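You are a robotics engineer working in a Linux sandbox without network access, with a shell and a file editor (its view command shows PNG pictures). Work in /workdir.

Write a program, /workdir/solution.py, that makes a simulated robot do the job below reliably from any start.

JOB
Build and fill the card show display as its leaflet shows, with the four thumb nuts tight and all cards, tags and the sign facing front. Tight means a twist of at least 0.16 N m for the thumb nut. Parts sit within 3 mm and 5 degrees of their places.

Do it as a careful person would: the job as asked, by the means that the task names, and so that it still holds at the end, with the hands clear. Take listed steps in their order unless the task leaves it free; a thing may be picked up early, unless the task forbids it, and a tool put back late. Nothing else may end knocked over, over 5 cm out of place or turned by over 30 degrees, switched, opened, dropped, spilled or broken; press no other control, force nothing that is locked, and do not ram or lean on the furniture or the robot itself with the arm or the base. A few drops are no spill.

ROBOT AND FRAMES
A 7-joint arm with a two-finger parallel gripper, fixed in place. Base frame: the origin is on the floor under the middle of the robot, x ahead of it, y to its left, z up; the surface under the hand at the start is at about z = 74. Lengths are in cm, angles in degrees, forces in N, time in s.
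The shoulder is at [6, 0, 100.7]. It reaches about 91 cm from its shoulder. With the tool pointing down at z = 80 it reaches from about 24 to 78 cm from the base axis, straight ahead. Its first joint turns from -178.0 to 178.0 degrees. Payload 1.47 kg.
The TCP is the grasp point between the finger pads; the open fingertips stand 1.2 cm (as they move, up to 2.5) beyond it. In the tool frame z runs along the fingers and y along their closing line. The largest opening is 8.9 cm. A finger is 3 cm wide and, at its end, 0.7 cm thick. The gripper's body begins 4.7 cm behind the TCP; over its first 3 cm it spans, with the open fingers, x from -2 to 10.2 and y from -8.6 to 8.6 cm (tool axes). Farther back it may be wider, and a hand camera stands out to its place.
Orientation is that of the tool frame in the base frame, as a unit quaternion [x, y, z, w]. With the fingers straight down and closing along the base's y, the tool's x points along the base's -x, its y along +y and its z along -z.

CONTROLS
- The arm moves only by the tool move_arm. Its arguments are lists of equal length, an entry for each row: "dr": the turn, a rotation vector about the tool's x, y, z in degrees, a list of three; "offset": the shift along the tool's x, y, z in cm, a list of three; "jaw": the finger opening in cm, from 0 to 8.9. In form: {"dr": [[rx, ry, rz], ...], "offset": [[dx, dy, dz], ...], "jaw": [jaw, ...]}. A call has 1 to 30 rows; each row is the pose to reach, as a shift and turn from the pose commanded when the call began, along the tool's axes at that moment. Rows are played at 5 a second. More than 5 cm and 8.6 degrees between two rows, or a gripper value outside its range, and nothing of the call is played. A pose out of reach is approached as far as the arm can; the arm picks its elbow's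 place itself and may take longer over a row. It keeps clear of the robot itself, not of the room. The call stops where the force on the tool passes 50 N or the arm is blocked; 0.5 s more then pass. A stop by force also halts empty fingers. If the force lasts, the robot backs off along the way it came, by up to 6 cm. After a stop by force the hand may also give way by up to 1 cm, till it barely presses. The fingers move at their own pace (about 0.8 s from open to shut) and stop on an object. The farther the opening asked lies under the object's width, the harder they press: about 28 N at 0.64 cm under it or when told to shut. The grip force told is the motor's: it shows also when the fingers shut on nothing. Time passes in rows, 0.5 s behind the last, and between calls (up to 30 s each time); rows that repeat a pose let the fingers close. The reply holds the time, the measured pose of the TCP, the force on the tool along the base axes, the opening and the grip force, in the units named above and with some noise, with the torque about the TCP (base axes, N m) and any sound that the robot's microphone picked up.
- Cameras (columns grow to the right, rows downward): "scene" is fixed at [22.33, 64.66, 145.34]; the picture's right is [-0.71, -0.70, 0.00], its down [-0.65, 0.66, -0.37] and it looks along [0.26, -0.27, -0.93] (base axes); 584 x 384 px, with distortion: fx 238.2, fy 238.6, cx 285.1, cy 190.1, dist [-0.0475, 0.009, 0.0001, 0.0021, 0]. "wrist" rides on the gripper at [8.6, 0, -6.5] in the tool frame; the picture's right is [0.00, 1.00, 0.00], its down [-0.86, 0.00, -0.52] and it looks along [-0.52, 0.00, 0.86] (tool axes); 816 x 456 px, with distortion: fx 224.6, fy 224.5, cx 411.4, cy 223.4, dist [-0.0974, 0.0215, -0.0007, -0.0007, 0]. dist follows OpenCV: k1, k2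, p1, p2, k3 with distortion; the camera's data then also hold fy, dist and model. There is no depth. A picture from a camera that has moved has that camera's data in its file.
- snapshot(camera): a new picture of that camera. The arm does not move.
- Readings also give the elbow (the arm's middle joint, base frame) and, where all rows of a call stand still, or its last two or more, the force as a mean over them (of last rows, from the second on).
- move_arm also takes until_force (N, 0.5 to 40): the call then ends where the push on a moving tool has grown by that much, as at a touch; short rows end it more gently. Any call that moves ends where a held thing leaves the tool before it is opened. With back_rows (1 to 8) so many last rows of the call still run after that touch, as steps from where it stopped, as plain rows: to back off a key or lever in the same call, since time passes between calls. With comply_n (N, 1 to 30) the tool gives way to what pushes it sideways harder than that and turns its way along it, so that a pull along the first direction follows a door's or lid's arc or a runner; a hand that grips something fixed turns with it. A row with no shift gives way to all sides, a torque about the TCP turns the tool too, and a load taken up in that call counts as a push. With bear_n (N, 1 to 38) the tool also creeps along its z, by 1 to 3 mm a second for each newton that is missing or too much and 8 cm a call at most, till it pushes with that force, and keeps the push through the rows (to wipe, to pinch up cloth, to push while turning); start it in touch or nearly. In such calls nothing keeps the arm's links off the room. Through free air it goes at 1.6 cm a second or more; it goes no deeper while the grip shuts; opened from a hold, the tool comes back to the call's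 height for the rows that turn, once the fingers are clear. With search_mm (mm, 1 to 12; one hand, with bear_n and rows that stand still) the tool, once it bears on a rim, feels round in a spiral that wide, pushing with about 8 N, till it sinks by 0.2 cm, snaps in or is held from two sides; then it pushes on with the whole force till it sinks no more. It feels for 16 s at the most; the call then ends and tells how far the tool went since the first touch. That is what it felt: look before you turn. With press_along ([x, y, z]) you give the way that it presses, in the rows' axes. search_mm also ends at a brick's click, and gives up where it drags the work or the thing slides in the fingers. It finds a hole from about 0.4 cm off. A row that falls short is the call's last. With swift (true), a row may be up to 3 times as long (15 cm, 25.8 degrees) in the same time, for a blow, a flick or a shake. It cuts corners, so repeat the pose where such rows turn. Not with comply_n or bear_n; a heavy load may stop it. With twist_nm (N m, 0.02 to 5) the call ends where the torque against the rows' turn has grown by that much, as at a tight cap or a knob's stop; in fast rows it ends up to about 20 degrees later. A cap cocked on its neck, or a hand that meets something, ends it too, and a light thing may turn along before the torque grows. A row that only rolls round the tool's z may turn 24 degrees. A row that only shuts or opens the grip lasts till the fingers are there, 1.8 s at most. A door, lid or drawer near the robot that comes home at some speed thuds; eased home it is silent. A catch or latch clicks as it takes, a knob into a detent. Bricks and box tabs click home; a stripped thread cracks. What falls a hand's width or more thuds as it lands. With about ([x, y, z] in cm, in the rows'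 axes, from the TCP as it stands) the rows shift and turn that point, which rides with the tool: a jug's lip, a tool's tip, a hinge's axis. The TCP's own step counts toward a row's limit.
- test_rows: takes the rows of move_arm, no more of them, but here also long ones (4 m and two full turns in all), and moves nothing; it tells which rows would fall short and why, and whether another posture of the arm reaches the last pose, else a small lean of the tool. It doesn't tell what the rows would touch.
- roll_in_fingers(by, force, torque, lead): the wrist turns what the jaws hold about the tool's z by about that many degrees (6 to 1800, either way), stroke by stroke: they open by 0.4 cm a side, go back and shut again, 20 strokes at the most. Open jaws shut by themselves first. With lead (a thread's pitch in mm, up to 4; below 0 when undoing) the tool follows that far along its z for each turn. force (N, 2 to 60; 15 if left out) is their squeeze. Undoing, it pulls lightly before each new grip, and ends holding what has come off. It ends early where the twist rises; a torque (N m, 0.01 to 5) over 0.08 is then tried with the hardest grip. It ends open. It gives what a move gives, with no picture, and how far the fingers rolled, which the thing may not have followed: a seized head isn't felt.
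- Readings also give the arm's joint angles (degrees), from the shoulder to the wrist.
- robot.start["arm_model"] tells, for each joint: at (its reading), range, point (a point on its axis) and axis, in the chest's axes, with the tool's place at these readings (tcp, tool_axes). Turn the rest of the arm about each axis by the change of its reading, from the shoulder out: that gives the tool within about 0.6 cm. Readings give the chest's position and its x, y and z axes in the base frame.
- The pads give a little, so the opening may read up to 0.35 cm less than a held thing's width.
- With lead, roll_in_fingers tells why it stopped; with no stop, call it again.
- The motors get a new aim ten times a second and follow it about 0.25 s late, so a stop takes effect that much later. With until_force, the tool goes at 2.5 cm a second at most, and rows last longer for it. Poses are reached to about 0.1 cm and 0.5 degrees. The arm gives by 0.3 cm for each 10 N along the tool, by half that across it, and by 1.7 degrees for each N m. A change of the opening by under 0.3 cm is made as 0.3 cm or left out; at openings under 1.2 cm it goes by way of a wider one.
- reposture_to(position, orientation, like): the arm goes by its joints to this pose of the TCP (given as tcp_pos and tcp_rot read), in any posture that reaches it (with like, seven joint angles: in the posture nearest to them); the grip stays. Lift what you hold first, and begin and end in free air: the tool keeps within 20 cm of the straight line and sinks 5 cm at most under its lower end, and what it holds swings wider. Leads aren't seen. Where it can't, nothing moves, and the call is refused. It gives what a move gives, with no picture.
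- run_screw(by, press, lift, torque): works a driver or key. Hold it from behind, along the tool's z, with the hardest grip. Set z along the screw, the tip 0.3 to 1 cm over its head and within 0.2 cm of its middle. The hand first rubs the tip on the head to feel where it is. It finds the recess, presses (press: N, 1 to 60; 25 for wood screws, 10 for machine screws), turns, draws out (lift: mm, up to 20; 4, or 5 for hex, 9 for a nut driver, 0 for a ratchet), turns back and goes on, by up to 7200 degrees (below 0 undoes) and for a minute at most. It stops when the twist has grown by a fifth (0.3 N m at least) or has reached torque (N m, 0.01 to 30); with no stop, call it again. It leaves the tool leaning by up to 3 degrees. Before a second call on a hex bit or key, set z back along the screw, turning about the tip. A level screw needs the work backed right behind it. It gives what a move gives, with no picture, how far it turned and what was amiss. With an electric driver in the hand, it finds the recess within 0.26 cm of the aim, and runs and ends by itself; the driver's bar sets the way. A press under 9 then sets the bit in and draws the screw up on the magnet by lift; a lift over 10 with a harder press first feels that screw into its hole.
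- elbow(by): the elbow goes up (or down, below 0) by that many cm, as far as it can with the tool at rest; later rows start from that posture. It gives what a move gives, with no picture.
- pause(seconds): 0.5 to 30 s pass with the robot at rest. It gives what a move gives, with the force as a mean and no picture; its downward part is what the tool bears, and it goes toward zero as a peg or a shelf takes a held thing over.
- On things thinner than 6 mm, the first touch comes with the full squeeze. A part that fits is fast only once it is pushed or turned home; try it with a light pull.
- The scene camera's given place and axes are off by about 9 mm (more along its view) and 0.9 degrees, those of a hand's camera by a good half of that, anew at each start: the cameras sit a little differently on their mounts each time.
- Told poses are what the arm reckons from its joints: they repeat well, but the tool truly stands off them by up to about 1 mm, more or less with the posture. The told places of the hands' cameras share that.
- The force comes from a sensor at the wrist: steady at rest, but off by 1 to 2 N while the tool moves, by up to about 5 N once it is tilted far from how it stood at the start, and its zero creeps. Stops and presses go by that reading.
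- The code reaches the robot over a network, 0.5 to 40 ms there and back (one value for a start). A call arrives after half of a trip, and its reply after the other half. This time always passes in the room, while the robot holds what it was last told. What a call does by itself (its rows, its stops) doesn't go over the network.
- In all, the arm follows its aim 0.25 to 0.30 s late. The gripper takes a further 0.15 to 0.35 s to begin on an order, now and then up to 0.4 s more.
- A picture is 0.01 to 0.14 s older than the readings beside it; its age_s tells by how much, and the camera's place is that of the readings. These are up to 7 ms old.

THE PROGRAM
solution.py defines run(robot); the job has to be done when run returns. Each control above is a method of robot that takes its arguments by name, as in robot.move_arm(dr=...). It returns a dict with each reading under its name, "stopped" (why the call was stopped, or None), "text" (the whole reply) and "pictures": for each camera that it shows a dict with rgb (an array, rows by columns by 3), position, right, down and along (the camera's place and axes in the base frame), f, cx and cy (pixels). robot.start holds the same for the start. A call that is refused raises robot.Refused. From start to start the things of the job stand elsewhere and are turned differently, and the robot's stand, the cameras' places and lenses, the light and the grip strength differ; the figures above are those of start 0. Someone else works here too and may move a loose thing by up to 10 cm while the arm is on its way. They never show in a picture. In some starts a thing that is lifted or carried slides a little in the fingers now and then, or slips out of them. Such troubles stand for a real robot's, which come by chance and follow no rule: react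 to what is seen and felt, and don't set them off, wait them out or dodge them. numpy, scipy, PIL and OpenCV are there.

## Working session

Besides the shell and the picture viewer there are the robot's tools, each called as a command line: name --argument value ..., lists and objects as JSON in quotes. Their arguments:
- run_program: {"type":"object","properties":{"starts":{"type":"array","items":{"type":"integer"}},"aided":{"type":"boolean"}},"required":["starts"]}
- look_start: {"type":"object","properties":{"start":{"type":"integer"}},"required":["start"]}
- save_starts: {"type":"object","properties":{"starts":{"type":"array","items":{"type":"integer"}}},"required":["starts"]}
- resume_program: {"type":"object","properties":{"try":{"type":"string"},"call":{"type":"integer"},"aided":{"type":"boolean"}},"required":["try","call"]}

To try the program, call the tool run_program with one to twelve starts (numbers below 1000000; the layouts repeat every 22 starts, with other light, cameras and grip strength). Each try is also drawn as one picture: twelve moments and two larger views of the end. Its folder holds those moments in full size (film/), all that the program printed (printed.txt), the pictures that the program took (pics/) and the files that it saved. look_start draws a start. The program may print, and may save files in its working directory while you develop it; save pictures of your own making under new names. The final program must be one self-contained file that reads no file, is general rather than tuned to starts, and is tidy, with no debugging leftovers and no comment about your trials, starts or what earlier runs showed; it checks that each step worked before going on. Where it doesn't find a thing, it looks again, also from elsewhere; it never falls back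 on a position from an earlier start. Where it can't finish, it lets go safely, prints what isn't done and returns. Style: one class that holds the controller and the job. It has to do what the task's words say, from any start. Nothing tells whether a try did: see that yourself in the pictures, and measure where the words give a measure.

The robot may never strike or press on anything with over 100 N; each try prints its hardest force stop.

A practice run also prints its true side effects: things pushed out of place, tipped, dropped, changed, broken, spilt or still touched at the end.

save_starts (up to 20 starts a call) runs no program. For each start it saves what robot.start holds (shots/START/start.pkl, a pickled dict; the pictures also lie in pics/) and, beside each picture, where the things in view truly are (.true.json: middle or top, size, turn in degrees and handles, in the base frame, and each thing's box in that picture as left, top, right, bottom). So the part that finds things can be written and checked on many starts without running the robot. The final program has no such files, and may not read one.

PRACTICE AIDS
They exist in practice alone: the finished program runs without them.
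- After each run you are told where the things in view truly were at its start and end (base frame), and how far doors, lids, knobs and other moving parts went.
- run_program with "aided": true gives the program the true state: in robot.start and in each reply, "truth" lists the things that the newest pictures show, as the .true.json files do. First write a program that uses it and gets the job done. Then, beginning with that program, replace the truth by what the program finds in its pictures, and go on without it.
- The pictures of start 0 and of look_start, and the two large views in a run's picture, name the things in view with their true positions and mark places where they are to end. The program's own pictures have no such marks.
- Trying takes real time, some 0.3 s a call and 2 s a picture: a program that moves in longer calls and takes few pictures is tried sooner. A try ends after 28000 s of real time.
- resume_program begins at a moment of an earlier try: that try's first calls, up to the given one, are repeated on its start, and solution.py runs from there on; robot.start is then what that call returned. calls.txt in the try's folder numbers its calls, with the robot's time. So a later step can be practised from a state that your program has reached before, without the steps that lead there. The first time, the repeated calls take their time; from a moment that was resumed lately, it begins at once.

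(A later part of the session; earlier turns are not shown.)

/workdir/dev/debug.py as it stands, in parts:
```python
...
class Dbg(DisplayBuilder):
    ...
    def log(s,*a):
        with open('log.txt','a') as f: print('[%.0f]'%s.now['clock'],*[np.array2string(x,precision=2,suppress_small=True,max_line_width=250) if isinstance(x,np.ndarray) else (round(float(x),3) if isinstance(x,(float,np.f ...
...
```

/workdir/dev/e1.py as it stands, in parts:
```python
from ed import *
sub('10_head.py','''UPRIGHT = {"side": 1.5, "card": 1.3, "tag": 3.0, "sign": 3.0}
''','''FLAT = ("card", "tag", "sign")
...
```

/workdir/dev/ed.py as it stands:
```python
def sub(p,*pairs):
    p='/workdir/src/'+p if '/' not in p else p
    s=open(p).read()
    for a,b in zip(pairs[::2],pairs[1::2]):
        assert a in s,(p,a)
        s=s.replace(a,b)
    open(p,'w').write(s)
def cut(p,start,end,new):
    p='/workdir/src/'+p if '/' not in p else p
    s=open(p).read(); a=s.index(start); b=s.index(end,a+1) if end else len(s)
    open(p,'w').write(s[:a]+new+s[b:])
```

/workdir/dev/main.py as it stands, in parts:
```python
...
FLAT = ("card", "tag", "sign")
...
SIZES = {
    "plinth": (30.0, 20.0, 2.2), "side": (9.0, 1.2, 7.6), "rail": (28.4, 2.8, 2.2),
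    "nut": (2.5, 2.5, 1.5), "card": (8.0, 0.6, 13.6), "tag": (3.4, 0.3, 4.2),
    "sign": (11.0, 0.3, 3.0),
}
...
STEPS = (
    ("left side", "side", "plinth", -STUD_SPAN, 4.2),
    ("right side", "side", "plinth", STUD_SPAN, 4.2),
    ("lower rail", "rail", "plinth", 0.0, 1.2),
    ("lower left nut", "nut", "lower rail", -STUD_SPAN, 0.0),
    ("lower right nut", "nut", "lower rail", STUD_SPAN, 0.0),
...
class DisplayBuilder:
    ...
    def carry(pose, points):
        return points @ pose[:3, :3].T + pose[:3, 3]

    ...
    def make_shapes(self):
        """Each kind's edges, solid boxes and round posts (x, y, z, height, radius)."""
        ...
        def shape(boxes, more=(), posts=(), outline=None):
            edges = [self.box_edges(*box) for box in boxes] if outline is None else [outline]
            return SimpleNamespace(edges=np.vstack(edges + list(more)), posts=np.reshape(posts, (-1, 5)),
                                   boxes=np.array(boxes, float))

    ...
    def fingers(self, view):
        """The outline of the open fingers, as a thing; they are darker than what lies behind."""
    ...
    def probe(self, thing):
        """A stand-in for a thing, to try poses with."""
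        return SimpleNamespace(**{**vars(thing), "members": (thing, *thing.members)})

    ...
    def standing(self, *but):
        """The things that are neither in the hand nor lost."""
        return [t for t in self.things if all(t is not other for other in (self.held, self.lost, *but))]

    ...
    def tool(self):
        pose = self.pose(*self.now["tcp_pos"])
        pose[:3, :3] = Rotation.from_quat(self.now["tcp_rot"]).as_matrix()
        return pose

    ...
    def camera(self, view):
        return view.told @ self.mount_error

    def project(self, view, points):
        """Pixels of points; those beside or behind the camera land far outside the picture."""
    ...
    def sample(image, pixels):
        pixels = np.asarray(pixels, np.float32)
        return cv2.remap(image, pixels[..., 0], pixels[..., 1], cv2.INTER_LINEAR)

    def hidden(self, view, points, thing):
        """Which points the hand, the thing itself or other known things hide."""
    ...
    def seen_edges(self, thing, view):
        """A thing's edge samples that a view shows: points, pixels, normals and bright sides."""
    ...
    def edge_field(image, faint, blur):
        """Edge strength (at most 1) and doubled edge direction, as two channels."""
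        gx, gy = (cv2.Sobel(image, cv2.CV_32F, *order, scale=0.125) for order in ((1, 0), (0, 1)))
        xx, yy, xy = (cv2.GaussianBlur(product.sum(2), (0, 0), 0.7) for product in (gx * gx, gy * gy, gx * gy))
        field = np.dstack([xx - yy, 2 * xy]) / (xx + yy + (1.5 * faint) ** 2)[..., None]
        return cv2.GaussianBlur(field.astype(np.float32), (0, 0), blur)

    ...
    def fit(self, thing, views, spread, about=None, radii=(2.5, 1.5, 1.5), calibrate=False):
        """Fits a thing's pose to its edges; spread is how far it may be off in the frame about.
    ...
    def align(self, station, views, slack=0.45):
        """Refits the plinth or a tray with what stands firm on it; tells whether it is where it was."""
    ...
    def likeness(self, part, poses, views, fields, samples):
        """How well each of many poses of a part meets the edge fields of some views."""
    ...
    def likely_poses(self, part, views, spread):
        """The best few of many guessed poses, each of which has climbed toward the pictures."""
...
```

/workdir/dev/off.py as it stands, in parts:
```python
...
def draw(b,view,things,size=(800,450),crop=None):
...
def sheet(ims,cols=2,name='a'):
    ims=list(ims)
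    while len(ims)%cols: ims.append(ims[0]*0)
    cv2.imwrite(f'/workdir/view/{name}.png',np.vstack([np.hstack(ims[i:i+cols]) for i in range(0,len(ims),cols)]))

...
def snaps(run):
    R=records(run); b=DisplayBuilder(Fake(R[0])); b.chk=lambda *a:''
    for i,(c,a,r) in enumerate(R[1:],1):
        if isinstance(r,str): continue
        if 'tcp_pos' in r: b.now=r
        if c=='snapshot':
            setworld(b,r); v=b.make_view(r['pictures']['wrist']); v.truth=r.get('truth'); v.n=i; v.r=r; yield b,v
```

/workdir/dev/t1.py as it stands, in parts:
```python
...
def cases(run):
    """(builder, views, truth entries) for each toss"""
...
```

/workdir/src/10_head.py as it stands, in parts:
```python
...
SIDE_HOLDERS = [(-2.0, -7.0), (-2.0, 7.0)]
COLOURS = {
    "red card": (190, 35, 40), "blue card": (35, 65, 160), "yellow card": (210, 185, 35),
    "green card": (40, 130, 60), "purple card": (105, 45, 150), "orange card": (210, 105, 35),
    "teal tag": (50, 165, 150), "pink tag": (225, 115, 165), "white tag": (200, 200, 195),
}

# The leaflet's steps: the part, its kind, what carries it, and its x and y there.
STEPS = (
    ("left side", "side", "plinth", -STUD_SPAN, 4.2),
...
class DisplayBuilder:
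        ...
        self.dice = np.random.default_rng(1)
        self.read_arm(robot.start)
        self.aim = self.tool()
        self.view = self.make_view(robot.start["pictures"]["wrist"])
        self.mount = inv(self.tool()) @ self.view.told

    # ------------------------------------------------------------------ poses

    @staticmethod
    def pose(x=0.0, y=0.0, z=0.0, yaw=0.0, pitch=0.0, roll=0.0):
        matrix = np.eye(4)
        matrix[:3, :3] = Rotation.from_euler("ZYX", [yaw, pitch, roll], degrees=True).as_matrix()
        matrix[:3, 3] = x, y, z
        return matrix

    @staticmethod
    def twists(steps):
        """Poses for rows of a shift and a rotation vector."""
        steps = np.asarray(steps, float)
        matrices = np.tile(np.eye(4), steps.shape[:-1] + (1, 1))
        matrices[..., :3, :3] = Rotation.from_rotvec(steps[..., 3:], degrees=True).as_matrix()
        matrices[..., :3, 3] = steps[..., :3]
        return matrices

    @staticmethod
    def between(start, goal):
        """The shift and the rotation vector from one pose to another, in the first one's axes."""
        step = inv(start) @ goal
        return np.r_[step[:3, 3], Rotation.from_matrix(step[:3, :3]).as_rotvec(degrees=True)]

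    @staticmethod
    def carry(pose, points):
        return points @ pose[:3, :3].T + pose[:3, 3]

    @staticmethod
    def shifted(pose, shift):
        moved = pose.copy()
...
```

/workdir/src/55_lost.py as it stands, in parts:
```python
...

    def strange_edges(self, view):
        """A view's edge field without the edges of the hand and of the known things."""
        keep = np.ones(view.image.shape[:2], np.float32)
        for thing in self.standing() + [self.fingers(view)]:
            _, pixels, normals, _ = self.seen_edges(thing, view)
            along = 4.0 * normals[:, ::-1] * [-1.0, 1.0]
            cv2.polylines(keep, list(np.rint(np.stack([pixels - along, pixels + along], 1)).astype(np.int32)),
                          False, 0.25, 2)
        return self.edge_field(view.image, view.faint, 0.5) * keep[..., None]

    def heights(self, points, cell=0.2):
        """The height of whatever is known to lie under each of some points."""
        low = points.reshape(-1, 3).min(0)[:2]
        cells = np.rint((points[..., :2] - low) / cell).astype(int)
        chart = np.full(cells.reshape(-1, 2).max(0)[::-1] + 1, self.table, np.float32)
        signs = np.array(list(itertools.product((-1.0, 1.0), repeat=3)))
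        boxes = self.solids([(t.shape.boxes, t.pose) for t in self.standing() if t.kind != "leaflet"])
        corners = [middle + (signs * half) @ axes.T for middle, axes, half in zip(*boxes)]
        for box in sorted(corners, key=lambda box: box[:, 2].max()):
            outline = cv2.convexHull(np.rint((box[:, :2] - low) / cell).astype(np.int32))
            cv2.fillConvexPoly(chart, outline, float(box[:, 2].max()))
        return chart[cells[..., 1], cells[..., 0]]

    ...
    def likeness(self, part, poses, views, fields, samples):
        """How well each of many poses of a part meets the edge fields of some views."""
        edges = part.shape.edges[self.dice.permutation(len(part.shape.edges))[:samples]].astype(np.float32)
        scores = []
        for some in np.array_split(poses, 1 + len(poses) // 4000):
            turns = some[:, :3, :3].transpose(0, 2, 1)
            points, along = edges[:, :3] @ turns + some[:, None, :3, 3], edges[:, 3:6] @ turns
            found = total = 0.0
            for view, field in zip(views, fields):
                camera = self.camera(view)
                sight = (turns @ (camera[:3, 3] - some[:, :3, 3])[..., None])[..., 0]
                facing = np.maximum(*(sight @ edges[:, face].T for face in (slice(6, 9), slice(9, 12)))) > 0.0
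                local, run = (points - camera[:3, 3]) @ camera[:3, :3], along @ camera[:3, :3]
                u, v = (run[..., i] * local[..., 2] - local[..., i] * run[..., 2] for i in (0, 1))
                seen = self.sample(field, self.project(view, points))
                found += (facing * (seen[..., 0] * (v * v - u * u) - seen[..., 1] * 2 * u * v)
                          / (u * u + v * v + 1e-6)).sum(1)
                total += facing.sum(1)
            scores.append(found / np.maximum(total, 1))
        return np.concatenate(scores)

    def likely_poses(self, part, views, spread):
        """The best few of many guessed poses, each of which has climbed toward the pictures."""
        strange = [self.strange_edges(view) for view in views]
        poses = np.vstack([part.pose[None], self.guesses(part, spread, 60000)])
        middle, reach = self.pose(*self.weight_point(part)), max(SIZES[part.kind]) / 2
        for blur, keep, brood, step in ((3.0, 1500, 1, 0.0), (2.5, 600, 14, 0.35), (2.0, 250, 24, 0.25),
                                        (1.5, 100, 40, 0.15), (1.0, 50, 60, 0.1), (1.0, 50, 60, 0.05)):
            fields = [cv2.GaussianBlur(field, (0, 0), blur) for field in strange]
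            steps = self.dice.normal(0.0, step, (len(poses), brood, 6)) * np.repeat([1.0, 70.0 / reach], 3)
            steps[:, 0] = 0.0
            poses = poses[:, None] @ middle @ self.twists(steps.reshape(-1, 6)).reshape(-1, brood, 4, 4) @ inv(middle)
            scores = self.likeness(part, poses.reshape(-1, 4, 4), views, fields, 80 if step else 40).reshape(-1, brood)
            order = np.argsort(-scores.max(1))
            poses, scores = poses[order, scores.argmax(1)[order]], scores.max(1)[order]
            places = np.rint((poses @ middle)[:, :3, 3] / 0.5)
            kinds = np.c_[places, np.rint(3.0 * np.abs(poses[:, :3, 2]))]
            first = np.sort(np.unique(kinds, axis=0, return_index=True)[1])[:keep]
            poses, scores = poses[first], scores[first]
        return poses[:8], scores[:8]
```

```bash
cd /workdir; cat dev/build.sh dev/r1.py dev/r2.py dev/r3.py dev/debug.py dev/off.py dev/t1.py dev/t3.py dev/ed.py dev/sum.sh dev/lg.sh dev/cl.sh
```

```text
#!/bin/bash
# usage: build.sh [extra dev file]
cd /workdir; cat src/*.py > dev/main.py
if [ -n "$1" ]; then cat dev/main.py dev/debug.py "$@" > solution.py; else grep -v '^ *self\.log(' dev/main.py > solution.py; fi
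python3 -c "import ast;ast.parse(open('solution.py').read())"
def run(robot):
    b=Dbg(robot)
    try:
        b.explore(); b.save('explored')
        for st in STEPS: b.do(st); b.save(st[0].replace(' ','_'))
        b.log('TILTS',b.tilts())
        for st in STEPS[8:]: b.do(st)
        b.unwind(25.0); b.look(); b.log('END',b.tilts())
    except Exception: b.log('FAIL',traceback.format_exc()); print(traceback.format_exc()[-100:])
def run(robot):
    b=Dbg.resume(robot,'/workdir/runs/018_start100/state_left_side.pkl')
    try:
        for st in STEPS[1:3]: b.do(st)
    except Exception: b.log('FAIL',traceback.format_exc()); print(traceback.format_exc()[-100:])
def toss(b,part,rng,aside,lift):
    b.pick(part,[])
    b.slide(lift*Z,1.5)
    a=rng.uniform(-1,1,6)*[aside,aside,0,4,4,6]
    b.move(b.aim@b.twists(a))
    part.pose=b.tool()@b.grip; b.held=None; b.lost=part
    b.jaw=SIZES[part.kind][1]+1.5
    b.rows(np.array([[0,0,-1.5*i,0,0,0] for i in (0,0,0,1,2,3)],float))
    b.save('toss%d'%b.nt); b.nt+=1
    point=np.r_[part.pose[:2,3],b.table+2.0]; b.jaw=OPEN
    for turn in (-120,-40,40,120): b.view_of(point,28.0,turn,10.0)
    T=[t for t in b.now['truth'] if b.WORD[part.kind] in t['name'] and norm(np.array(t['centre'])[:2]-point[:2])<18]
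    b.log('TOSSED',b.nt-1,part.kind,part.name,point,[(t['name'][:3],t['centre'],t['yaw'],t['tilt']) for t in T if t['tilt']>1 or part.kind=='nut'])
    b.things=[t for t in b.things if t is not part]; b.lost=None
    b.unwind(b.bearing(b.tool()))
def run(robot):
    b=Dbg(robot); rng=np.random.default_rng(int(abs(robot.start['tcp_pos'][0]*1000+robot.start['pictures']['wrist']['f']*977)))
    try:
        b.explore()
        for kind in ('nut','nut','nut','side','sign','tag','tag','card','card'):
            P=[t for t in b.things if t.kind==kind and b.best_grasp(t,[])[1] is not None]
            try: toss(b,P[rng.integers(len(P))],rng,0.8 if kind!='nut' else .3,rng.uniform(1,5)+3*(kind=='nut'))
            except RuntimeError as e:
                b.log('SKIP',kind,e); b.held=b.lost=None; b.back_off()
    except Exception: b.log('FAIL',traceback.format_exc()); print(traceback.format_exc()[-100:])


import pickle, time, os, sys, traceback
class Dbg(DisplayBuilder):
    nview=0
    def log(s,*a):
        with open('log.txt','a') as f: print('[%.0f]'%s.now['clock'],*[np.array2string(x,precision=2,suppress_small=True,max_line_width=250) if isinstance(x,np.ndarray) else (round(float(x),3) if isinstance(x,(float,np.floating)) else x) for x in a],file=f)
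    ncall=0
    def call(s,control,**a):
        try: r=super().call(control,**a)
        except RuntimeError as e:
            with open('rec.pkl','ab') as f: pickle.dump((control,a,str(e)),f)
            raise
        s.ncall+=1
        with open('rec.pkl','ab') as f:
            if s.ncall==1: pickle.dump(dict(s.robot.start),f)
            pickle.dump((control,a,dict(r,held=s.held and (s.held.kind,s.held.name,s.grip),jaw=s.jaw,mount_error=s.mount_error,table=s.table,world=s.world() if control=='snapshot' else None)),f)
        with open('calls.log','a') as f:
            print(s.ncall,control,sys._getframe(2).f_code.co_name,{k:(v if k not in('dr','offset','jaw') else (len(v),np.round(v[-1],2).tolist())) for k,v in a.items()},'|',' ; '.join(l for l in r['text'].split('\n') if not l.startswith(('chest','elbow','joints allow'))),file=f)
        return r
    def save(s,tag):
        d={k:v for k,v in s.__dict__.items() if k not in('robot','now','view')}
        pickle.dump(d,open('state_%s.pkl'%tag,'wb')); s.log('SAVED',tag,'call',s.ncall)
    @classmethod
    def resume(cls,robot,path):
        s=cls.__new__(cls); s.__dict__.update(pickle.load(open(path,'rb'))); s.robot=robot; s.now=robot.start; s.ncall=0; s.view=s.make_view(pickle.load(open('/workdir/'+path.split('/workdir/')[-1].rsplit('/',1)[0]+'/rec.pkl','rb'))['pictures']['wrist']); return s
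    def true(s,word,near=None):
        L=[t for t in s.now.get('truth') or [] if word in t['name']]
        if not L: return None
        near=s.tool()[:3,3] if near is None else near
        return min(L,key=lambda t:norm(np.array(t['centre'])-near))
    WORD={'side':'stepped','rail':'rail','nut':'nut','card':'card slab','tag':'tag','sign':'sign'}
    def chk(s,part=None):
        pose=s.tool()@s.grip if part is None else part.pose; part=part or s.held
        c=s.carry(pose,np.array([0,0,part.shape.boxes[:,1,2].max()/2])); t=s.true(s.WORD[part.kind],c)
        if not t: return 'T:-'
        d=(np.array(t['centre'])-[0,0,TABLE-s.table]-c)@pose[:3,:3]
        return 'T:%.1f %.1f %.1f tilt %d%s'%(*d,t['tilt'],' !!' if norm(d)>.4 or t['tilt']>2 else '')
    def world(s):
        ix=lambda c: None if c is None else [i for i,t in enumerate(s.things) if t is c][0]
        return [(t.kind,t.name,t.pose,ix(t.carrier),t is s.held,t is s.lost) for t in s.things]
    nt=0
    def trouble(s):
        s.nt+=1; s.save('retry%d'%s.nt); return [(t['name'],t['centre'],t['yaw'],t['tilt']) for t in s.now.get('truth') or [] if t['tilt']>8 and 'rail' not in t['name']]
    def fm(s): return np.array(s.now.get('mean force',s.now['wrist_force'])),np.array(s.now['moment'])
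    def tilts(s):
        T={}
        for c in ('scene','wrist'):
            for t in s.robot.snapshot(camera=c).get('truth') or []: T[t['name'][:3]]=t['tilt']
            s.ncall+=1
            with open('rec.pkl','ab') as f: pickle.dump(('x',{},'-'),f)
            with open('calls.log','a') as f: print(s.ncall,'tilts',file=f)
        return ' '.join('%s%d'%kv for kv in T.items() if kv[1])
import sys,pickle,json,time; sys.path.insert(0,'/workdir/dev')
import os; os.system('cat /workdir/src/*.py > /workdir/dev/main.py')
from main import *
np.set_printoptions(precision=2,suppress=True,linewidth=200)
class Fake:
    class Refused(Exception): pass
    def __init__(s,st): s.start=st
MOUNT=np.eye(4); MOUNT[:3,:3]=np.array([[0,1,0],[-.856,0,-.517],[-.517,0,.856]]).T; MOUNT[:3,3]=[8.625,0,-6.455]
def mk(s): return DisplayBuilder(Fake(pickle.load(open(f'/workdir/shots/{s%22}/start.pkl','rb'))))
def vw(b,path):
    v=b.make_view(pickle.load(open(path,'rb'))['pictures']['wrist']); v.tool=v.told@inv(MOUNT); return v
def truth(s):
    th={}
    for c in ('scene','wrist'):
        for t in json.load(open(f'/workdir/shots/{s%22}/pics/000_{c}.true.json'))['things']: th[(t['name'],tuple(t['centre']))]=t
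    return list(th.values())
def draw(b,view,things,size=(800,450),crop=None):
    U=[];G=[]
    for t in things:
        P,uv,n,br=b.seen_edges(t,view)
        if len(P):
            o,c=b.nearest_edges(view,uv,n,br,1.5); U.append(uv); G.append((abs(o)<.8)&(c>view.faint))
    U=np.vstack(U+[np.zeros((0,2))]);G=np.hstack(G+[[]])
    lo,hi=(np.maximum(U.min(0)-12,0),np.minimum(U.max(0)+12,[816,456])) if len(U) and crop is None else (np.array([0,0]),np.array([816,456])) if crop in (None,'all') else (np.array(crop[:2]),np.array(crop[2:]))
    k=min(size[0]/(hi[0]-lo[0]),size[1]/(hi[1]-lo[1]))
    im=cv2.warpAffine(np.clip(view.image[...,::-1],0,255).astype(np.uint8),np.array([[k,0,-k*lo[0]],[0,k,-k*lo[1]]],float),size,flags=cv2.INTER_CUBIC)
    for a,g in zip(U,G): cv2.circle(im,tuple(np.round((a-lo)*k).astype(int)),1,(0,255,0) if g else (0,0,255),-1)
    return im
def sheet(ims,cols=2,name='a'):
    ims=list(ims)
    while len(ims)%cols: ims.append(ims[0]*0)
    cv2.imwrite(f'/workdir/view/{name}.png',np.vstack([np.hstack(ims[i:i+cols]) for i in range(0,len(ims),cols)]))

DisplayBuilder.log=lambda s,*a: print(*[np.round(x,2) if isinstance(x,(np.ndarray,float)) else x for x in a])
def records(run):
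    R=[]
    with open(f'/workdir/runs/{run}/rec.pkl','rb') as f:
        while True:
            try: R.append(pickle.load(f))
            except EOFError: return R
def load(run):
    """builder and views (by call number)"""
    R=records(run); b=DisplayBuilder(Fake(R[0])); V={}
    for i,(c,a,r) in enumerate(R[1:],1):
        if isinstance(r,str): continue
        if 'tcp_pos' in r: b.now=r
        if c=='snapshot' and 'wrist' in r['pictures']: V[i]=b.make_view(r['pictures']['wrist']); V[i].truth=r.get('truth')
    return b,V
def raw(v,size=(800,447)): return cv2.resize(np.clip(v.image[...,::-1],0,255).astype(np.uint8),size)
def tr(run,name,lo=0,hi=9999):
    last=None
    for i,x in enumerate(records(run)[1:],1):
        r=x[2]
        if lo<=i<=hi and not isinstance(r,str) and r.get('truth'):
            t=[(t['centre'],t['yaw'],t['tilt']) for t in r['truth'] if name in t['name']]
            if t!=last: print(i,x[0],r.get('clock'),r.get('tcp_pos'),t)
            last=t
def state(run,tag):
    import re
    n=int(re.search(r'SAVED %s call (\d+)'%tag,open(f'/workdir/runs/{run}/log.txt').read()).group(1))
    b=DisplayBuilder.__new__(DisplayBuilder); b.__dict__.update(pickle.load(open(f'/workdir/runs/{run}/state_{tag}.pkl','rb')))
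    with open(f'/workdir/runs/{run}/rec.pkl','rb') as f:
        for i in range(n+1):
            r=pickle.load(f)
            if i and not isinstance(r[2],str) and 'tcp_pos' in r[2]: b.now=r[2]
    b.robot=Fake(None); b.chk=lambda *a:''; return b
def setworld(b,r):
    W=r['world']; b.things=[b.new_thing(w[0],w[2],w[1]) for w in W]; b.named={t.name:t for t in b.things if t.name}; b.held=b.lost=None
    for t,w in zip(b.things,W):
        t.carrier=None if w[3] is None else b.things[w[3]]
        if w[4]: b.held=t; b.grip=r['held'][2]
        if w[5]: b.lost=t
    b.mount_error=r['mount_error']; b.table=r['table']
def snaps(run):
    R=records(run); b=DisplayBuilder(Fake(R[0])); b.chk=lambda *a:''
    for i,(c,a,r) in enumerate(R[1:],1):
        if isinstance(r,str): continue
        if 'tcp_pos' in r: b.now=r
        if c=='snapshot':
            setworld(b,r); v=b.make_view(r['pictures']['wrist']); v.truth=r.get('truth'); v.n=i; v.r=r; yield b,v
from off import *
import re
def cases(run):
    """(builder, views, truth entries) for each toss"""
    L=open(f'/workdir/runs/{run}/log.txt').read()
    N=[int(n) for n in re.findall(r'SAVED toss\d+ call (\d+)',L)]
    S=[(v.n,v) for b,v in snaps(run)]
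    for k,n in enumerate(N):
        b=state(run,'toss%d'%k); views=[v for i,v in S if i>n][:4]
        for v in views: v.held=None
        yield k,b,views
if __name__=='__main__':
    ims=[]
    for s in (0,3,6,9,13):
        for k,b,views in cases('021_start%d'%s):
            p=b.lost; pt=np.r_[p.pose[:2,3],b.table+(4 if p.kind in('card','side') else 1.5)]
            v=views[1 if p.kind!='card' else 0]; uv=b.project(v,pt[None])[0]; r={'nut':45,'tag':60,'sign':80}.get(p.kind,130)
            im=cv2.warpAffine(np.clip(v.image[...,::-1],0,255).astype(np.uint8),np.array([[90/r,0,90-90/r*uv[0]],[0,90/r,90-90/r*uv[1]]]),(180,180),flags=cv2.INTER_CUBIC)
            cv2.putText(im,f'{s}.{k}',(2,14),0,.5,(0,0,255),1); ims.append(im)
    sheet(ims,9)
from t1 import *
ims=[]; WORD={'side':'stepped','rail':'rail','nut':'nut','card':'card slab','tag':'tag','sign':'sign'}
only=sys.argv[1].split(',') if len(sys.argv)>1 else None
for s in (0,3,6,9,13):
    extra=[]
    for k,b,views in cases('021_start%d'%s):
        b.shapes=b.make_shapes(); b.dice=np.random.default_rng(1); b.log=lambda *a:None
        for t in b.things: t.shape=b.shapes[t.kind]
        p=b.lost
        if only and p.kind not in only: continue
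        b.things+=extra
        for kind in STATIONS:
            if norm(b.named[kind].pose[:2,3]-p.pose[:2,3])<25: b.align(b.named[kind],views,1.2)
        t0=time.time(); P,S=b.likely_poses(p,views,6.0); t1=time.time()-t0
        R=[]
        for pose,sc in zip(P,S):
            q=b.probe(p); q.pose=pose; sup=b.fit(q,views,(.3,.3,.3,5,5,5),pose@b.pose(*b.weight_point(p)),(2.,1.5,1.5)); R.append((sup,sc,len(R),q))
        sup,sc,i,q=max(R,key=lambda r:r[0]+r[1])
        c=b.carry(q.pose,np.array([0,0,q.shape.boxes[:,1,2].max()/2]))
        T=[t for v in views for t in v.truth if WORD[p.kind] in t['name']]; t=min(T,key=lambda t:norm(np.array(t['centre'])-c),default=None)
        print(s,k,p.kind,'%.1fs'%t1,'i',i,'sup %.2f sc %.2f'%(sup,sc),'tilt %.0f'%np.degrees(np.arccos(q.pose[2,2])),'|',t and (np.round(np.array(t['centre'])-c,1),t['tilt']),np.array([r[0] for r in R[:4]]))
        extra.append(b.new_thing(p.kind,q.pose))
        v=b.best_view(q,views); im=draw(b,v,[q],(180,180)); cv2.putText(im,f'{s}.{k}',(2,14),0,.5,(0,0,255),1); ims.append(im)
sheet(ims,9)
def sub(p,*pairs):
    p='/workdir/src/'+p if '/' not in p else p
    s=open(p).read()
    for a,b in zip(pairs[::2],pairs[1::2]):
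        assert a in s,(p,a)
        s=s.replace(a,b)
    open(p,'w').write(s)
def cut(p,start,end,new):
    p='/workdir/src/'+p if '/' not in p else p
    s=open(p).read(); a=s.index(start); b=s.index(end,a+1) if end else len(s)
    open(p,'w').write(s[:a]+new+s[b:])
#!/bin/bash
# sum.sh prefix : the troubles of each run
cd /workdir; for d in runs/$1*; do echo "== ${d#runs/} taps: $(awk '/STEP/{if(n)printf "%d ",n; n=0} / tap /{n++} END{print n}' $d/log.txt)"; grep -e STEP -e RETRY -e FAIL -e SEARCH -e fallen -e squared -e ' search ' -e END -e TILTS -e Error $d/log.txt | awk '/STEP/{s=$0; sub(/.*STEP /,"",s); next} {print s": "$0}' | sed -e 's/Traceback.*//;s/  */ /g;s/\[ /[/g;s/ \]/]/g;s/\([ [-]\)0\./\1./g' | cut -c1-170 | head -${2:-12}; done
#!/bin/bash
# lg.sh run pattern [end pattern]
sed -n "/$2/,/${3:-ZZZZ}/p" /workdir/runs/$1/log.txt | grep -v -e '^ ' | sed -e 's/  */ /g;s/\[ /[/g;s/ \]/]/g;s/stopped in row.*//;s/\([ [-]\)0\./\1./g' | cut -c1-200
#!/bin/bash
# cl.sh run from to
sed -n "$2,$3p" /workdir/runs/$1/calls.log | grep -v -e ' pause ' -e ' snapshot ' | sed -e 's/tcp_rot[^;]*;//' -e 's/joint angles[^;]*//' -e "s/'offset'/o/;s/'dr'/r/;s/'jaw'/j/;s/move_arm //;s/wrist_force/F/;s/moment/M/;s/gripper_width/w/;s/finger_force/ff/;s/tcp_pos/p/;s/clock/t/" | cut -c1-${4:-420}
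```

```bash
cd /workdir/dev; ls ../runs | tr '\n' ' ' | cut -c1-1500; echo; nproc; python3 t1.py && echo ok
```

```text
002_start1 004_start0 005_start0 006_start0 006_start1 006_start10 006_start2 006_start3 006_start4 006_start5 006_start6 006_start7 006_start8 006_start9 007_start0 007_start6 008_start0 009_start0 010_start0 011_start0 011_start2 011_start8 012_start0 012_start2 012_start8 012_start9 013_start0 014_start9 015_start100 015_start101 015_start102 015_start103 015_start104 015_start105 015_start106 015_start107 016_start100 016_start102 016_start103 016_start107 016_start108 016_start109 016_start110 016_start111 016_start112 016_start113 017_start100 017_start107 017_start109 017_start111 017_start112 018_start100 018_start111 019_start111 020_start100 021_start0 021_start13 021_start3 021_start6 021_start9 

2
ok
```

View /workdir/view/a.png

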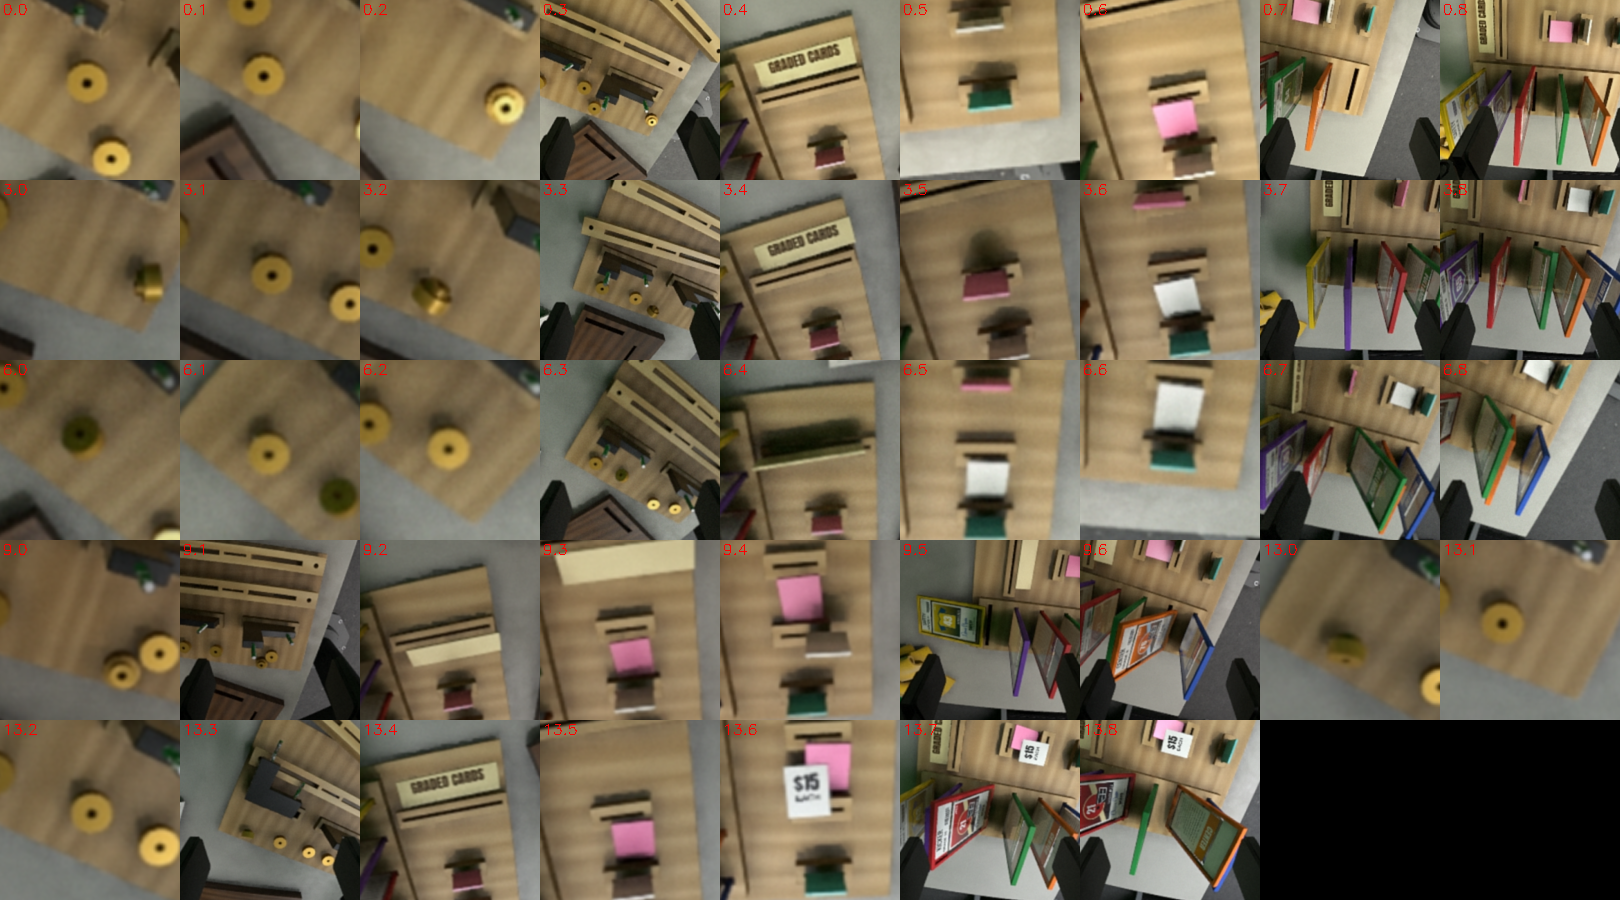

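```bash
cd /workdir/dev; cat > /tmp/e.py <<'EOF'
import sys; sys.path.insert(0,'/workdir/dev')
from ed import *
cut('10_head.py','COLOURS = {','\n# The leaflet','''COLOURS = {
    "red card": (135, 48, 43), "blue card": (37, 47, 85), "yellow card": (149, 127, 29),
    "green card": (49, 102, 55), "purple card": (85, 55, 115), "orange card": (128, 73, 35),
    "teal tag": (65, 115, 95), "pink tag": (183, 115, 125), "white tag": (178, 168, 152),
    "sign": (178, 165, 124), "side": (42, 38, 32), "rail": (138, 120, 82), "nut": (141, 112, 48),
}
''')
cut('55_lost.py','    def strange_edges','    def heights','''    @staticmethod
    def hue(colours):
        """Colours without their brightness."""
        logs = np.log(np.asarray(colours, np.float32) + 20.0)
        return logs - logs.mean(-1, keepdims=True)

    def clues(self, part, view):
        """A view's edges without those of known things, and how like the part each pixel's colour is."""
        keep = np.ones(view.image.shape[:2], np.float32)
        for thing in self.standing() + [self.fingers(view)]:
            _, pixels, normals, _ = self.seen_edges(thing, view)
            along = 4.0 * normals[:, ::-1] * [-1.0, 1.0]
            cv2.polylines(keep, list(np.rint(np.stack([pixels - along, pixels + along], 1)).astype(np.int32)),
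                          False, 0.25, 2)
        colour = COLOURS[part.kind if part.kind in COLOURS else part.name]
        unlike = (norm(self.hue(view.image) - self.hue(colour), axis=2) / (0.1 + 0.4 * norm(self.hue(colour)))) ** 2
        unlike += (np.log((view.image.mean(2) + 20.0) / (np.mean(colour) + 20.0)) / 0.7) ** 2
        return np.dstack([self.edge_field(view.image, view.faint, 0.5) * keep[..., None],
                          0.2 + 0.8 * np.exp(-unlike / 2)]).astype(np.float32)

''')
sub('55_lost.py','''            found = total = 0.0
''','''            inner = points - 0.17 * (edges[:, 6:9] + edges[:, 9:12]) @ turns
            found = total = 0.0
''','''                found += (facing * (seen[..., 0] * (v * v - u * u) - seen[..., 1] * 2 * u * v)
                          / (u * u + v * v + 1e-6)).sum(1)''','''                found += (facing * (seen[..., 0] * (v * v - u * u) - seen[..., 1] * 2 * u * v)
                          / (u * u + v * v + 1e-6) * self.sample(field, self.project(view, inner))[..., 2]).sum(1)''',
'''strange = [self.strange_edges(view) for view in views]''','''clues = [self.clues(part, view) for view in views]''','for field in strange]','for field in clues]')
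EOF
python3 /tmp/e.py; time python3 t3.py
```

```text
0 0 nut 3.9s i 0 sup 0.92 sc 0.50 tilt 4 | (array([-9.5, -6.3,  0. ]), 0) [0.92 0.92 0.91 0.88]
0 1 nut 3.6s i 0 sup 0.94 sc 0.50 tilt 3 | (array([-5. , -6.4,  0. ]), 0) [0.94 0.91 0.93 0.77]
0 2 nut 3.7s i 0 sup 0.86 sc 0.43 tilt 179 | (array([ 0.1, -0.1,  0. ]), 180) [0.86 0.72 0.73 0.87]
0 3 side 3.8s i 0 sup 0.78 sc 0.31 tilt 0 | (array([ 0.1, -0.1,  0.2]), 0) [0.78 0.78 0.78 0.56]
0 4 sign 3.8s i 2 sup 0.94 sc 0.66 tilt 82 | (array([ 0.2, -0. ,  0.1]), 90) [0.9  0.9  0.94 0.91]
0 5 tag 3.9s i 1 sup 0.91 sc 0.35 tilt 1 | (array([ 0.1, -0.1,  0. ]), 1) [0.91 0.91 0.91 0.91]
0 6 tag 3.9s i 0 sup 0.86 sc 0.60 tilt 116 | (array([0.2, 0. , 0.1]), 112) [0.86 0.85 0.57 0.64]
0 7 card 3.7s i 4 sup 0.34 sc 0.10 tilt 107 | (array([13.5, 15.1,  6. ]), 0) [0.28 0.28 0.23 0.24]
0 8 card 3.9s i 0 sup 0.78 sc 0.47 tilt 0 | (array([ 0.2, -0.1,  0. ]), 0) [0.78 0.79 0.8  0.71]
3 0 nut 3.7s i 0 sup 0.42 sc 0.22 tilt 152 | (array([ 0.2,  0.2, -0.1]), 90) [0.42 0.18 0.38 0.38]
3 1 nut 3.8s i 5 sup 0.90 sc 0.44 tilt 3 | (array([-11.8, -10.9,   0.4]), 90) [0.84 0.79 0.8  0.86]
3 2 nut 3.9s i 0 sup 0.38 sc 0.23 tilt 119 | (array([-18.8,   6.1,  -1. ]), 90) [0.38 0.35 0.33 0.37]
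3 3 side 3.8s i 0 sup 0.71 sc 0.27 tilt 0 | (array([-0. ,  0. ,  0.2]), 0) [0.71 0.7  0.71 0.71]
3 4 sign 3.8s i 2 sup 0.90 sc 0.65 tilt 84 | (array([ 0.1,  0.1, -0.1]), 90) [0.88 0.87 0.9  0.86]
3 5 tag 3.8s i 1 sup 0.76 sc 0.46 tilt 180 | (array([0.1, 0.1, 0.1]), 1) [0.73 0.76 0.75 0.73]
3 6 tag 3.9s i 0 sup 0.85 sc 0.63 tilt 65 | (array([0., 0., 0.]), 109) [0.85 0.85 0.85 0.59]
3 7 card 3.9s i 0 sup 0.85 sc 0.50 tilt 0 | (array([-0.,  0.,  0.]), 0) [0.85 0.86 0.85 0.81]
3 8 card 3.7s i 0 sup 0.86 sc 0.39 tilt 14 | (array([0.1, 0.1, 0. ]), 14) [0.86 0.72 0.43 0.57]
6 0 nut 3.7s i 0 sup 0.73 sc 0.29 tilt 53 | (array([-10. ,  -9.5,  -0.3]), 0) [0.73 0.72 0.57 0.73]
6 1 nut 3.7s i 0 sup 0.80 sc 0.40 tilt 7 | (array([-13.4, -13.8,   0. ]), 0) [0.8  0.75 0.81 0.77]
6 2 nut 3.8s i 0 sup 0.78 sc 0.44 tilt 15 | (array([ 0.2, -0.1, -0. ]), 0) [0.78 0.76 0.73 0.74]
6 3 side 3.8s i 0 sup 0.55 sc 0.25 tilt 0 | (array([ 0.1, -0.1,  0.2]), 0) [0.55 0.55 0.23 0.28]
6 4 sign 3.8s i 1 sup 0.84 sc 0.48 tilt 1 | (array([ 0.2, -0. ,  0. ]), 1) [0.83 0.84 0.82 0.62]
6 5 tag 3.7s i 1 sup 0.86 sc 0.64 tilt 117 | (array([0.2, 0. , 0.1]), 110) [0.82 0.86 0.84 0.81]
6 6 tag 3.8s i 1 sup 0.84 sc 0.34 tilt 1 | (array([ 0.2, -0. , -0. ]), 0) [0.79 0.84 0.68 0.68]
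6 7 card 3.8s i 0 sup 0.74 sc 0.41 tilt 24 | (array([0.1, 0.1, 0.2]), 24) [0.74 0.72 0.72 0.72]
6 8 card 3.7s i 0 sup 0.76 sc 0.36 tilt 1 | (array([ 0. , -0. ,  0.1]), 0) [0.76 0.41 0.39 0.42]
9 0 nut 3.7s i 1 sup 0.83 sc 0.38 tilt 176 | (array([ 0.4, -2.8, -0.1]), 0) [0.81 0.83 0.8  0.8 ]
9 1 side 3.8s i 0 sup 0.72 sc 0.31 tilt 8 | (array([-0.1,  0. ,  0.1]), 8) [0.72 0.69 0.69 0.72]
9 2 sign 3.6s i 0 sup 0.91 sc 0.65 tilt 67 | (array([ 0. , -0.1,  0.1]), 111) [0.91 0.79 0.91 0.9 ]
9 3 tag 3.7s i 6 sup 0.84 sc 0.49 tilt 113 | (array([ 0., -0.,  0.]), 108) [0.52 0.62 0.51 0.74]
9 4 tag 3.8s i 0 sup 0.72 sc 0.48 tilt 0 | (array([ 0., -0., -0.]), 0) [0.72 0.73 0.34 0.09]
9 5 card 3.8s i 0 sup 0.82 sc 0.53 tilt 103 | (array([-0. , -0.1, -0. ]), 102) [0.82 0.55 0.52 0.77]
9 6 card 3.8s i 0 sup 0.76 sc 0.39 tilt 27 | (array([-0.1, -0.1, -0.1]), 27) [0.76 0.55 0.51 0.46]
13 0 nut 3.8s i 0 sup 0.76 sc 0.31 tilt 51 | (array([-13. , -14.5,  -0.3]), 0) [0.76 0.78 0.75 0.49]
13 1 nut 4.0s i 5 sup 0.87 sc 0.44 tilt 6 | (array([-0.1, -0.1,  0. ]), 0) [0.82 0.83 0.82 0.8 ]
13 2 nut 3.8s i 7 sup 0.91 sc 0.46 tilt 3 | (array([-3.5, -3.4,  0. ]), 0) [0.86 0.8  0.82 0.77]
13 3 side 3.8s i 0 sup 0.75 sc 0.32 tilt 77 | (array([-0. , -0.1,  0.1]), 79) [0.75 0.75 0.76 0.44]
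13 4 sign 3.9s i 0 sup 0.93 sc 0.70 tilt 94 | (array([-0.,  0.,  0.]), 90) [0.93 0.92 0.94 0.89]
13 5 tag 3.8s i 0 sup 0.84 sc 0.63 tilt 114 | (array([0.1, 0. , 0.1]), 109) [0.84 0.83 0.84 0.83]
13 6 tag 3.8s i 0 sup 0.95 sc 0.58 tilt 87 | (array([-0. ,  0.1, -0. ]), 92) [0.95 0.94 0.91 0.95]
13 7 card 3.8s i 0 sup 0.69 sc 0.45 tilt 25 | (array([-0.1, -0.1, -0. ]), 26) [0.69 0.68 0.43 0.42]
13 8 card 4.0s i 0 sup 0.83 sc 0.43 tilt 154 | (array([0. , 0. , 0.1]), 27) [0.83 0.6  0.48 0.5 ]
real	3m13.690s
user	3m16.752s
sys	0m7.294s
```

View /workdir/view/a.png

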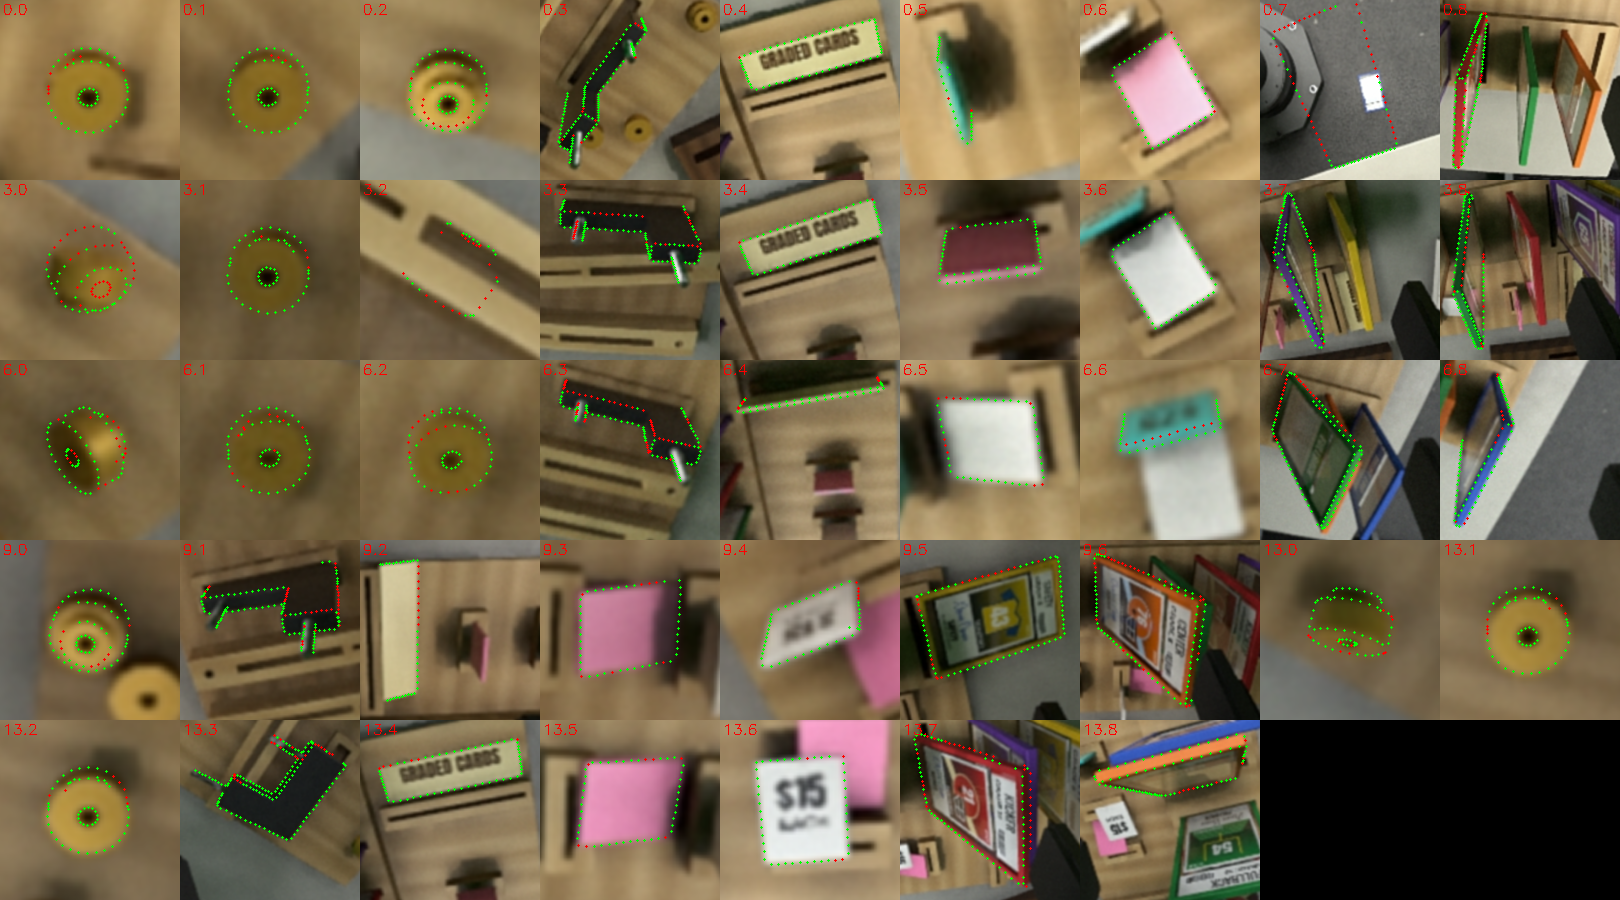

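```bash
cd /workdir/dev; cat > t4.py <<'EOF'
from off import *
ims=[]
for run in sys.argv[1:]:
    best={}
    for b,v in snaps(run):
        for t in b.things:
            if t.kind not in FLAT or t is b.lost or (t.name is None and t.kind!='sign'): continue
            pose=v.tool@v.grip if t is b.held else t.pose
            L,T,H=SIZES[t.kind]; eye=b.carry(inv(pose),b.camera(v)[:3,3])-[0,0,H/2]
            face=np.sign(eye[1]); q=abs(eye[1])/norm(eye)**3
            if q<best.get((t.name or 'sign',face),(0,))[0]: continue
            xs,zs=np.meshgrid(np.linspace(-L/2,L/2,10)*-face,np.linspace(H,0,14)); P=b.carry(pose,np.stack([xs,0*xs+face*T/2,zs],-1))
            pr=b.probe(t); pr.pose=pose
            uv=b.project(v,P); vis=(~b.hidden(v,P.reshape(-1,3),pr))&((uv>0)&(uv<[816,456])).all(-1).ravel(); q*=vis.mean()**3
            if q>best.get((t.name or 'sign',face),(0,))[0]:
                xs,zs=np.meshgrid(np.linspace(-L/2,L/2,80)*-face,np.linspace(H,0,130)); P=b.carry(pose,np.stack([xs,0*xs+face*T/2,zs],-1))
                best[t.name or 'sign',face]=(q,np.clip(b.sample(v.image,b.project(v,P))[...,::-1]*1.3,0,255).astype(np.uint8))
    for n in [s[0] for s in STEPS[8:]]:
        for f in (-1,1): ims.append(best.get((n,f),(0,np.zeros((130,80,3),np.uint8)))[1])
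sheet(ims,20)
EOF
python3 t4.py 016_start108 016_start110 016_start113 017_start109
```

```text
(no output)
```

View /workdir/view/a.png

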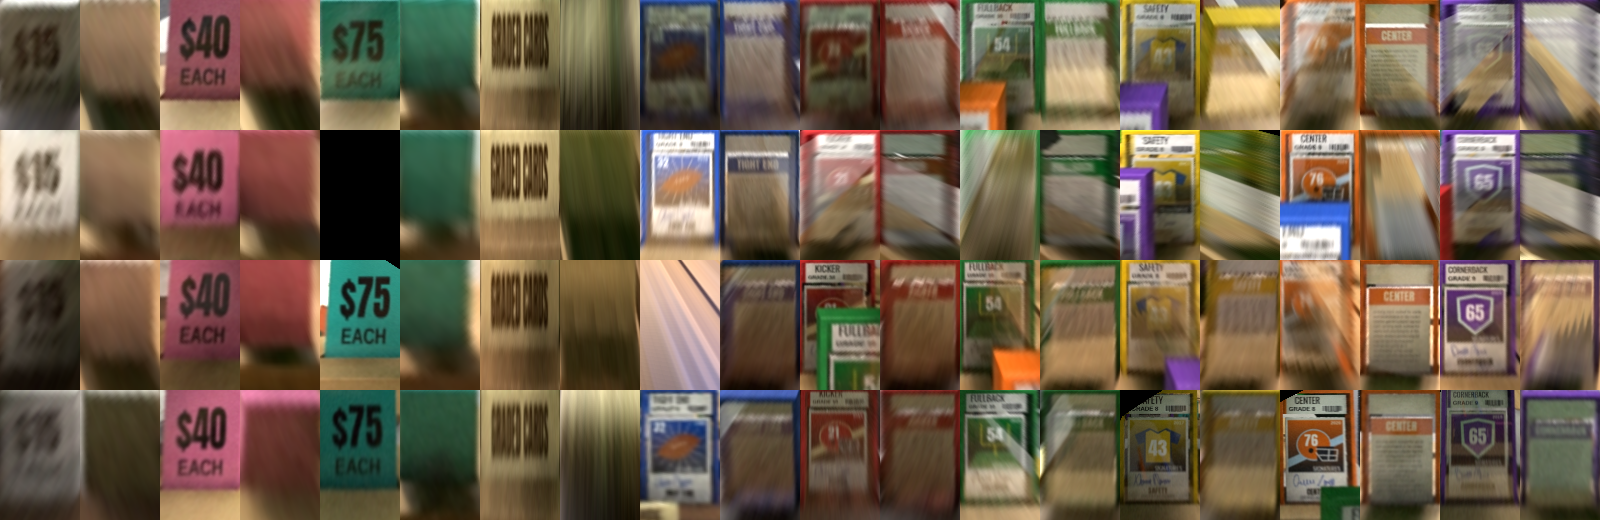

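```bash
cd /workdir/dev; cat > t5.py <<'EOF'
from t1 import *
ims=[]
for k,b,views in cases('021_start3'):
    if k not in (0,2): continue
    b.shapes=b.make_shapes(); b.dice=np.random.default_rng(1); b.log=lambda *a:None
    for t in b.things: t.shape=b.shapes[t.kind]
    p=b.lost; b.align(b.named['kit tray'],views,1.2)
    T=[t for v in views for t in v.truth if 'nut' in t['name']]; print(k,p.pose[:3,3],[(t['centre'],t['yaw'],t['tilt']) for t in T])
    if k==0: c=np.array(T[0]['centre'])
    else: c=np.r_[p.pose[:2,3],b.table+2.15]
    best=(0,)
    for yaw in range(0,360,15):
      for dx,dy in ([(0,0)] if k==0 else itertools.product((-2,-1,0,1,2),repeat=2)):
        q=b.probe(p); q.pose=b.pose(*c+[dx,dy,0],yaw,0,90)@b.pose(z=-.75)
        sup=b.fit(q,views,(.3,.3,.1,1,1,10),b.pose(*c),(4.,3.,2.,1.5,1.5))
        if sup>best[0]: best=(sup,q)
    q=best[1]; cl=[b.clues(p,v) for v in views]
    print(best[0],[b.likeness(p,q.pose[None],views,[cv2.GaussianBlur(f,(0,0),bl) for f in cl],80) for bl in (3,2,1)], b.likely_poses(p,views,6.)[1])
    ims+=[draw(b,v,[q],(300,300)) for v in views]
sheet(ims,4)
EOF
python3 t5.py
```

```text
0 [51.31 12.5  82.1 ] [([49.2, 9.5, 76.1], 157.0, 90), ([49.2, 9.5, 76.1], 157.0, 90), ([49.2, 9.5, 76.1], 157.0, 90), ([49.2, 9.5, 76.1], 157.0, 90)]
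0.7096774193548387 [array([0.04]), array([0.08]), array([0.14])] [0.24 0.23 0.23 0.22 0.21 0.21 0.21 0.21]
2 [57.57 16.72 80.2 ] [([49.2, 9.5, 76.1], 157.0, 90), ([49.2, 9.5, 76.1], 157.0, 90), ([49.2, 9.5, 76.1], 157.0, 90), ([49.2, 9.5, 76.1], 157.0, 90)]
0.6456692913385826 [array([0.05]), array([0.11]), array([0.19])] [0.42 0.41 0.4  0.39 0.37 0.36 0.34 0.33]
```

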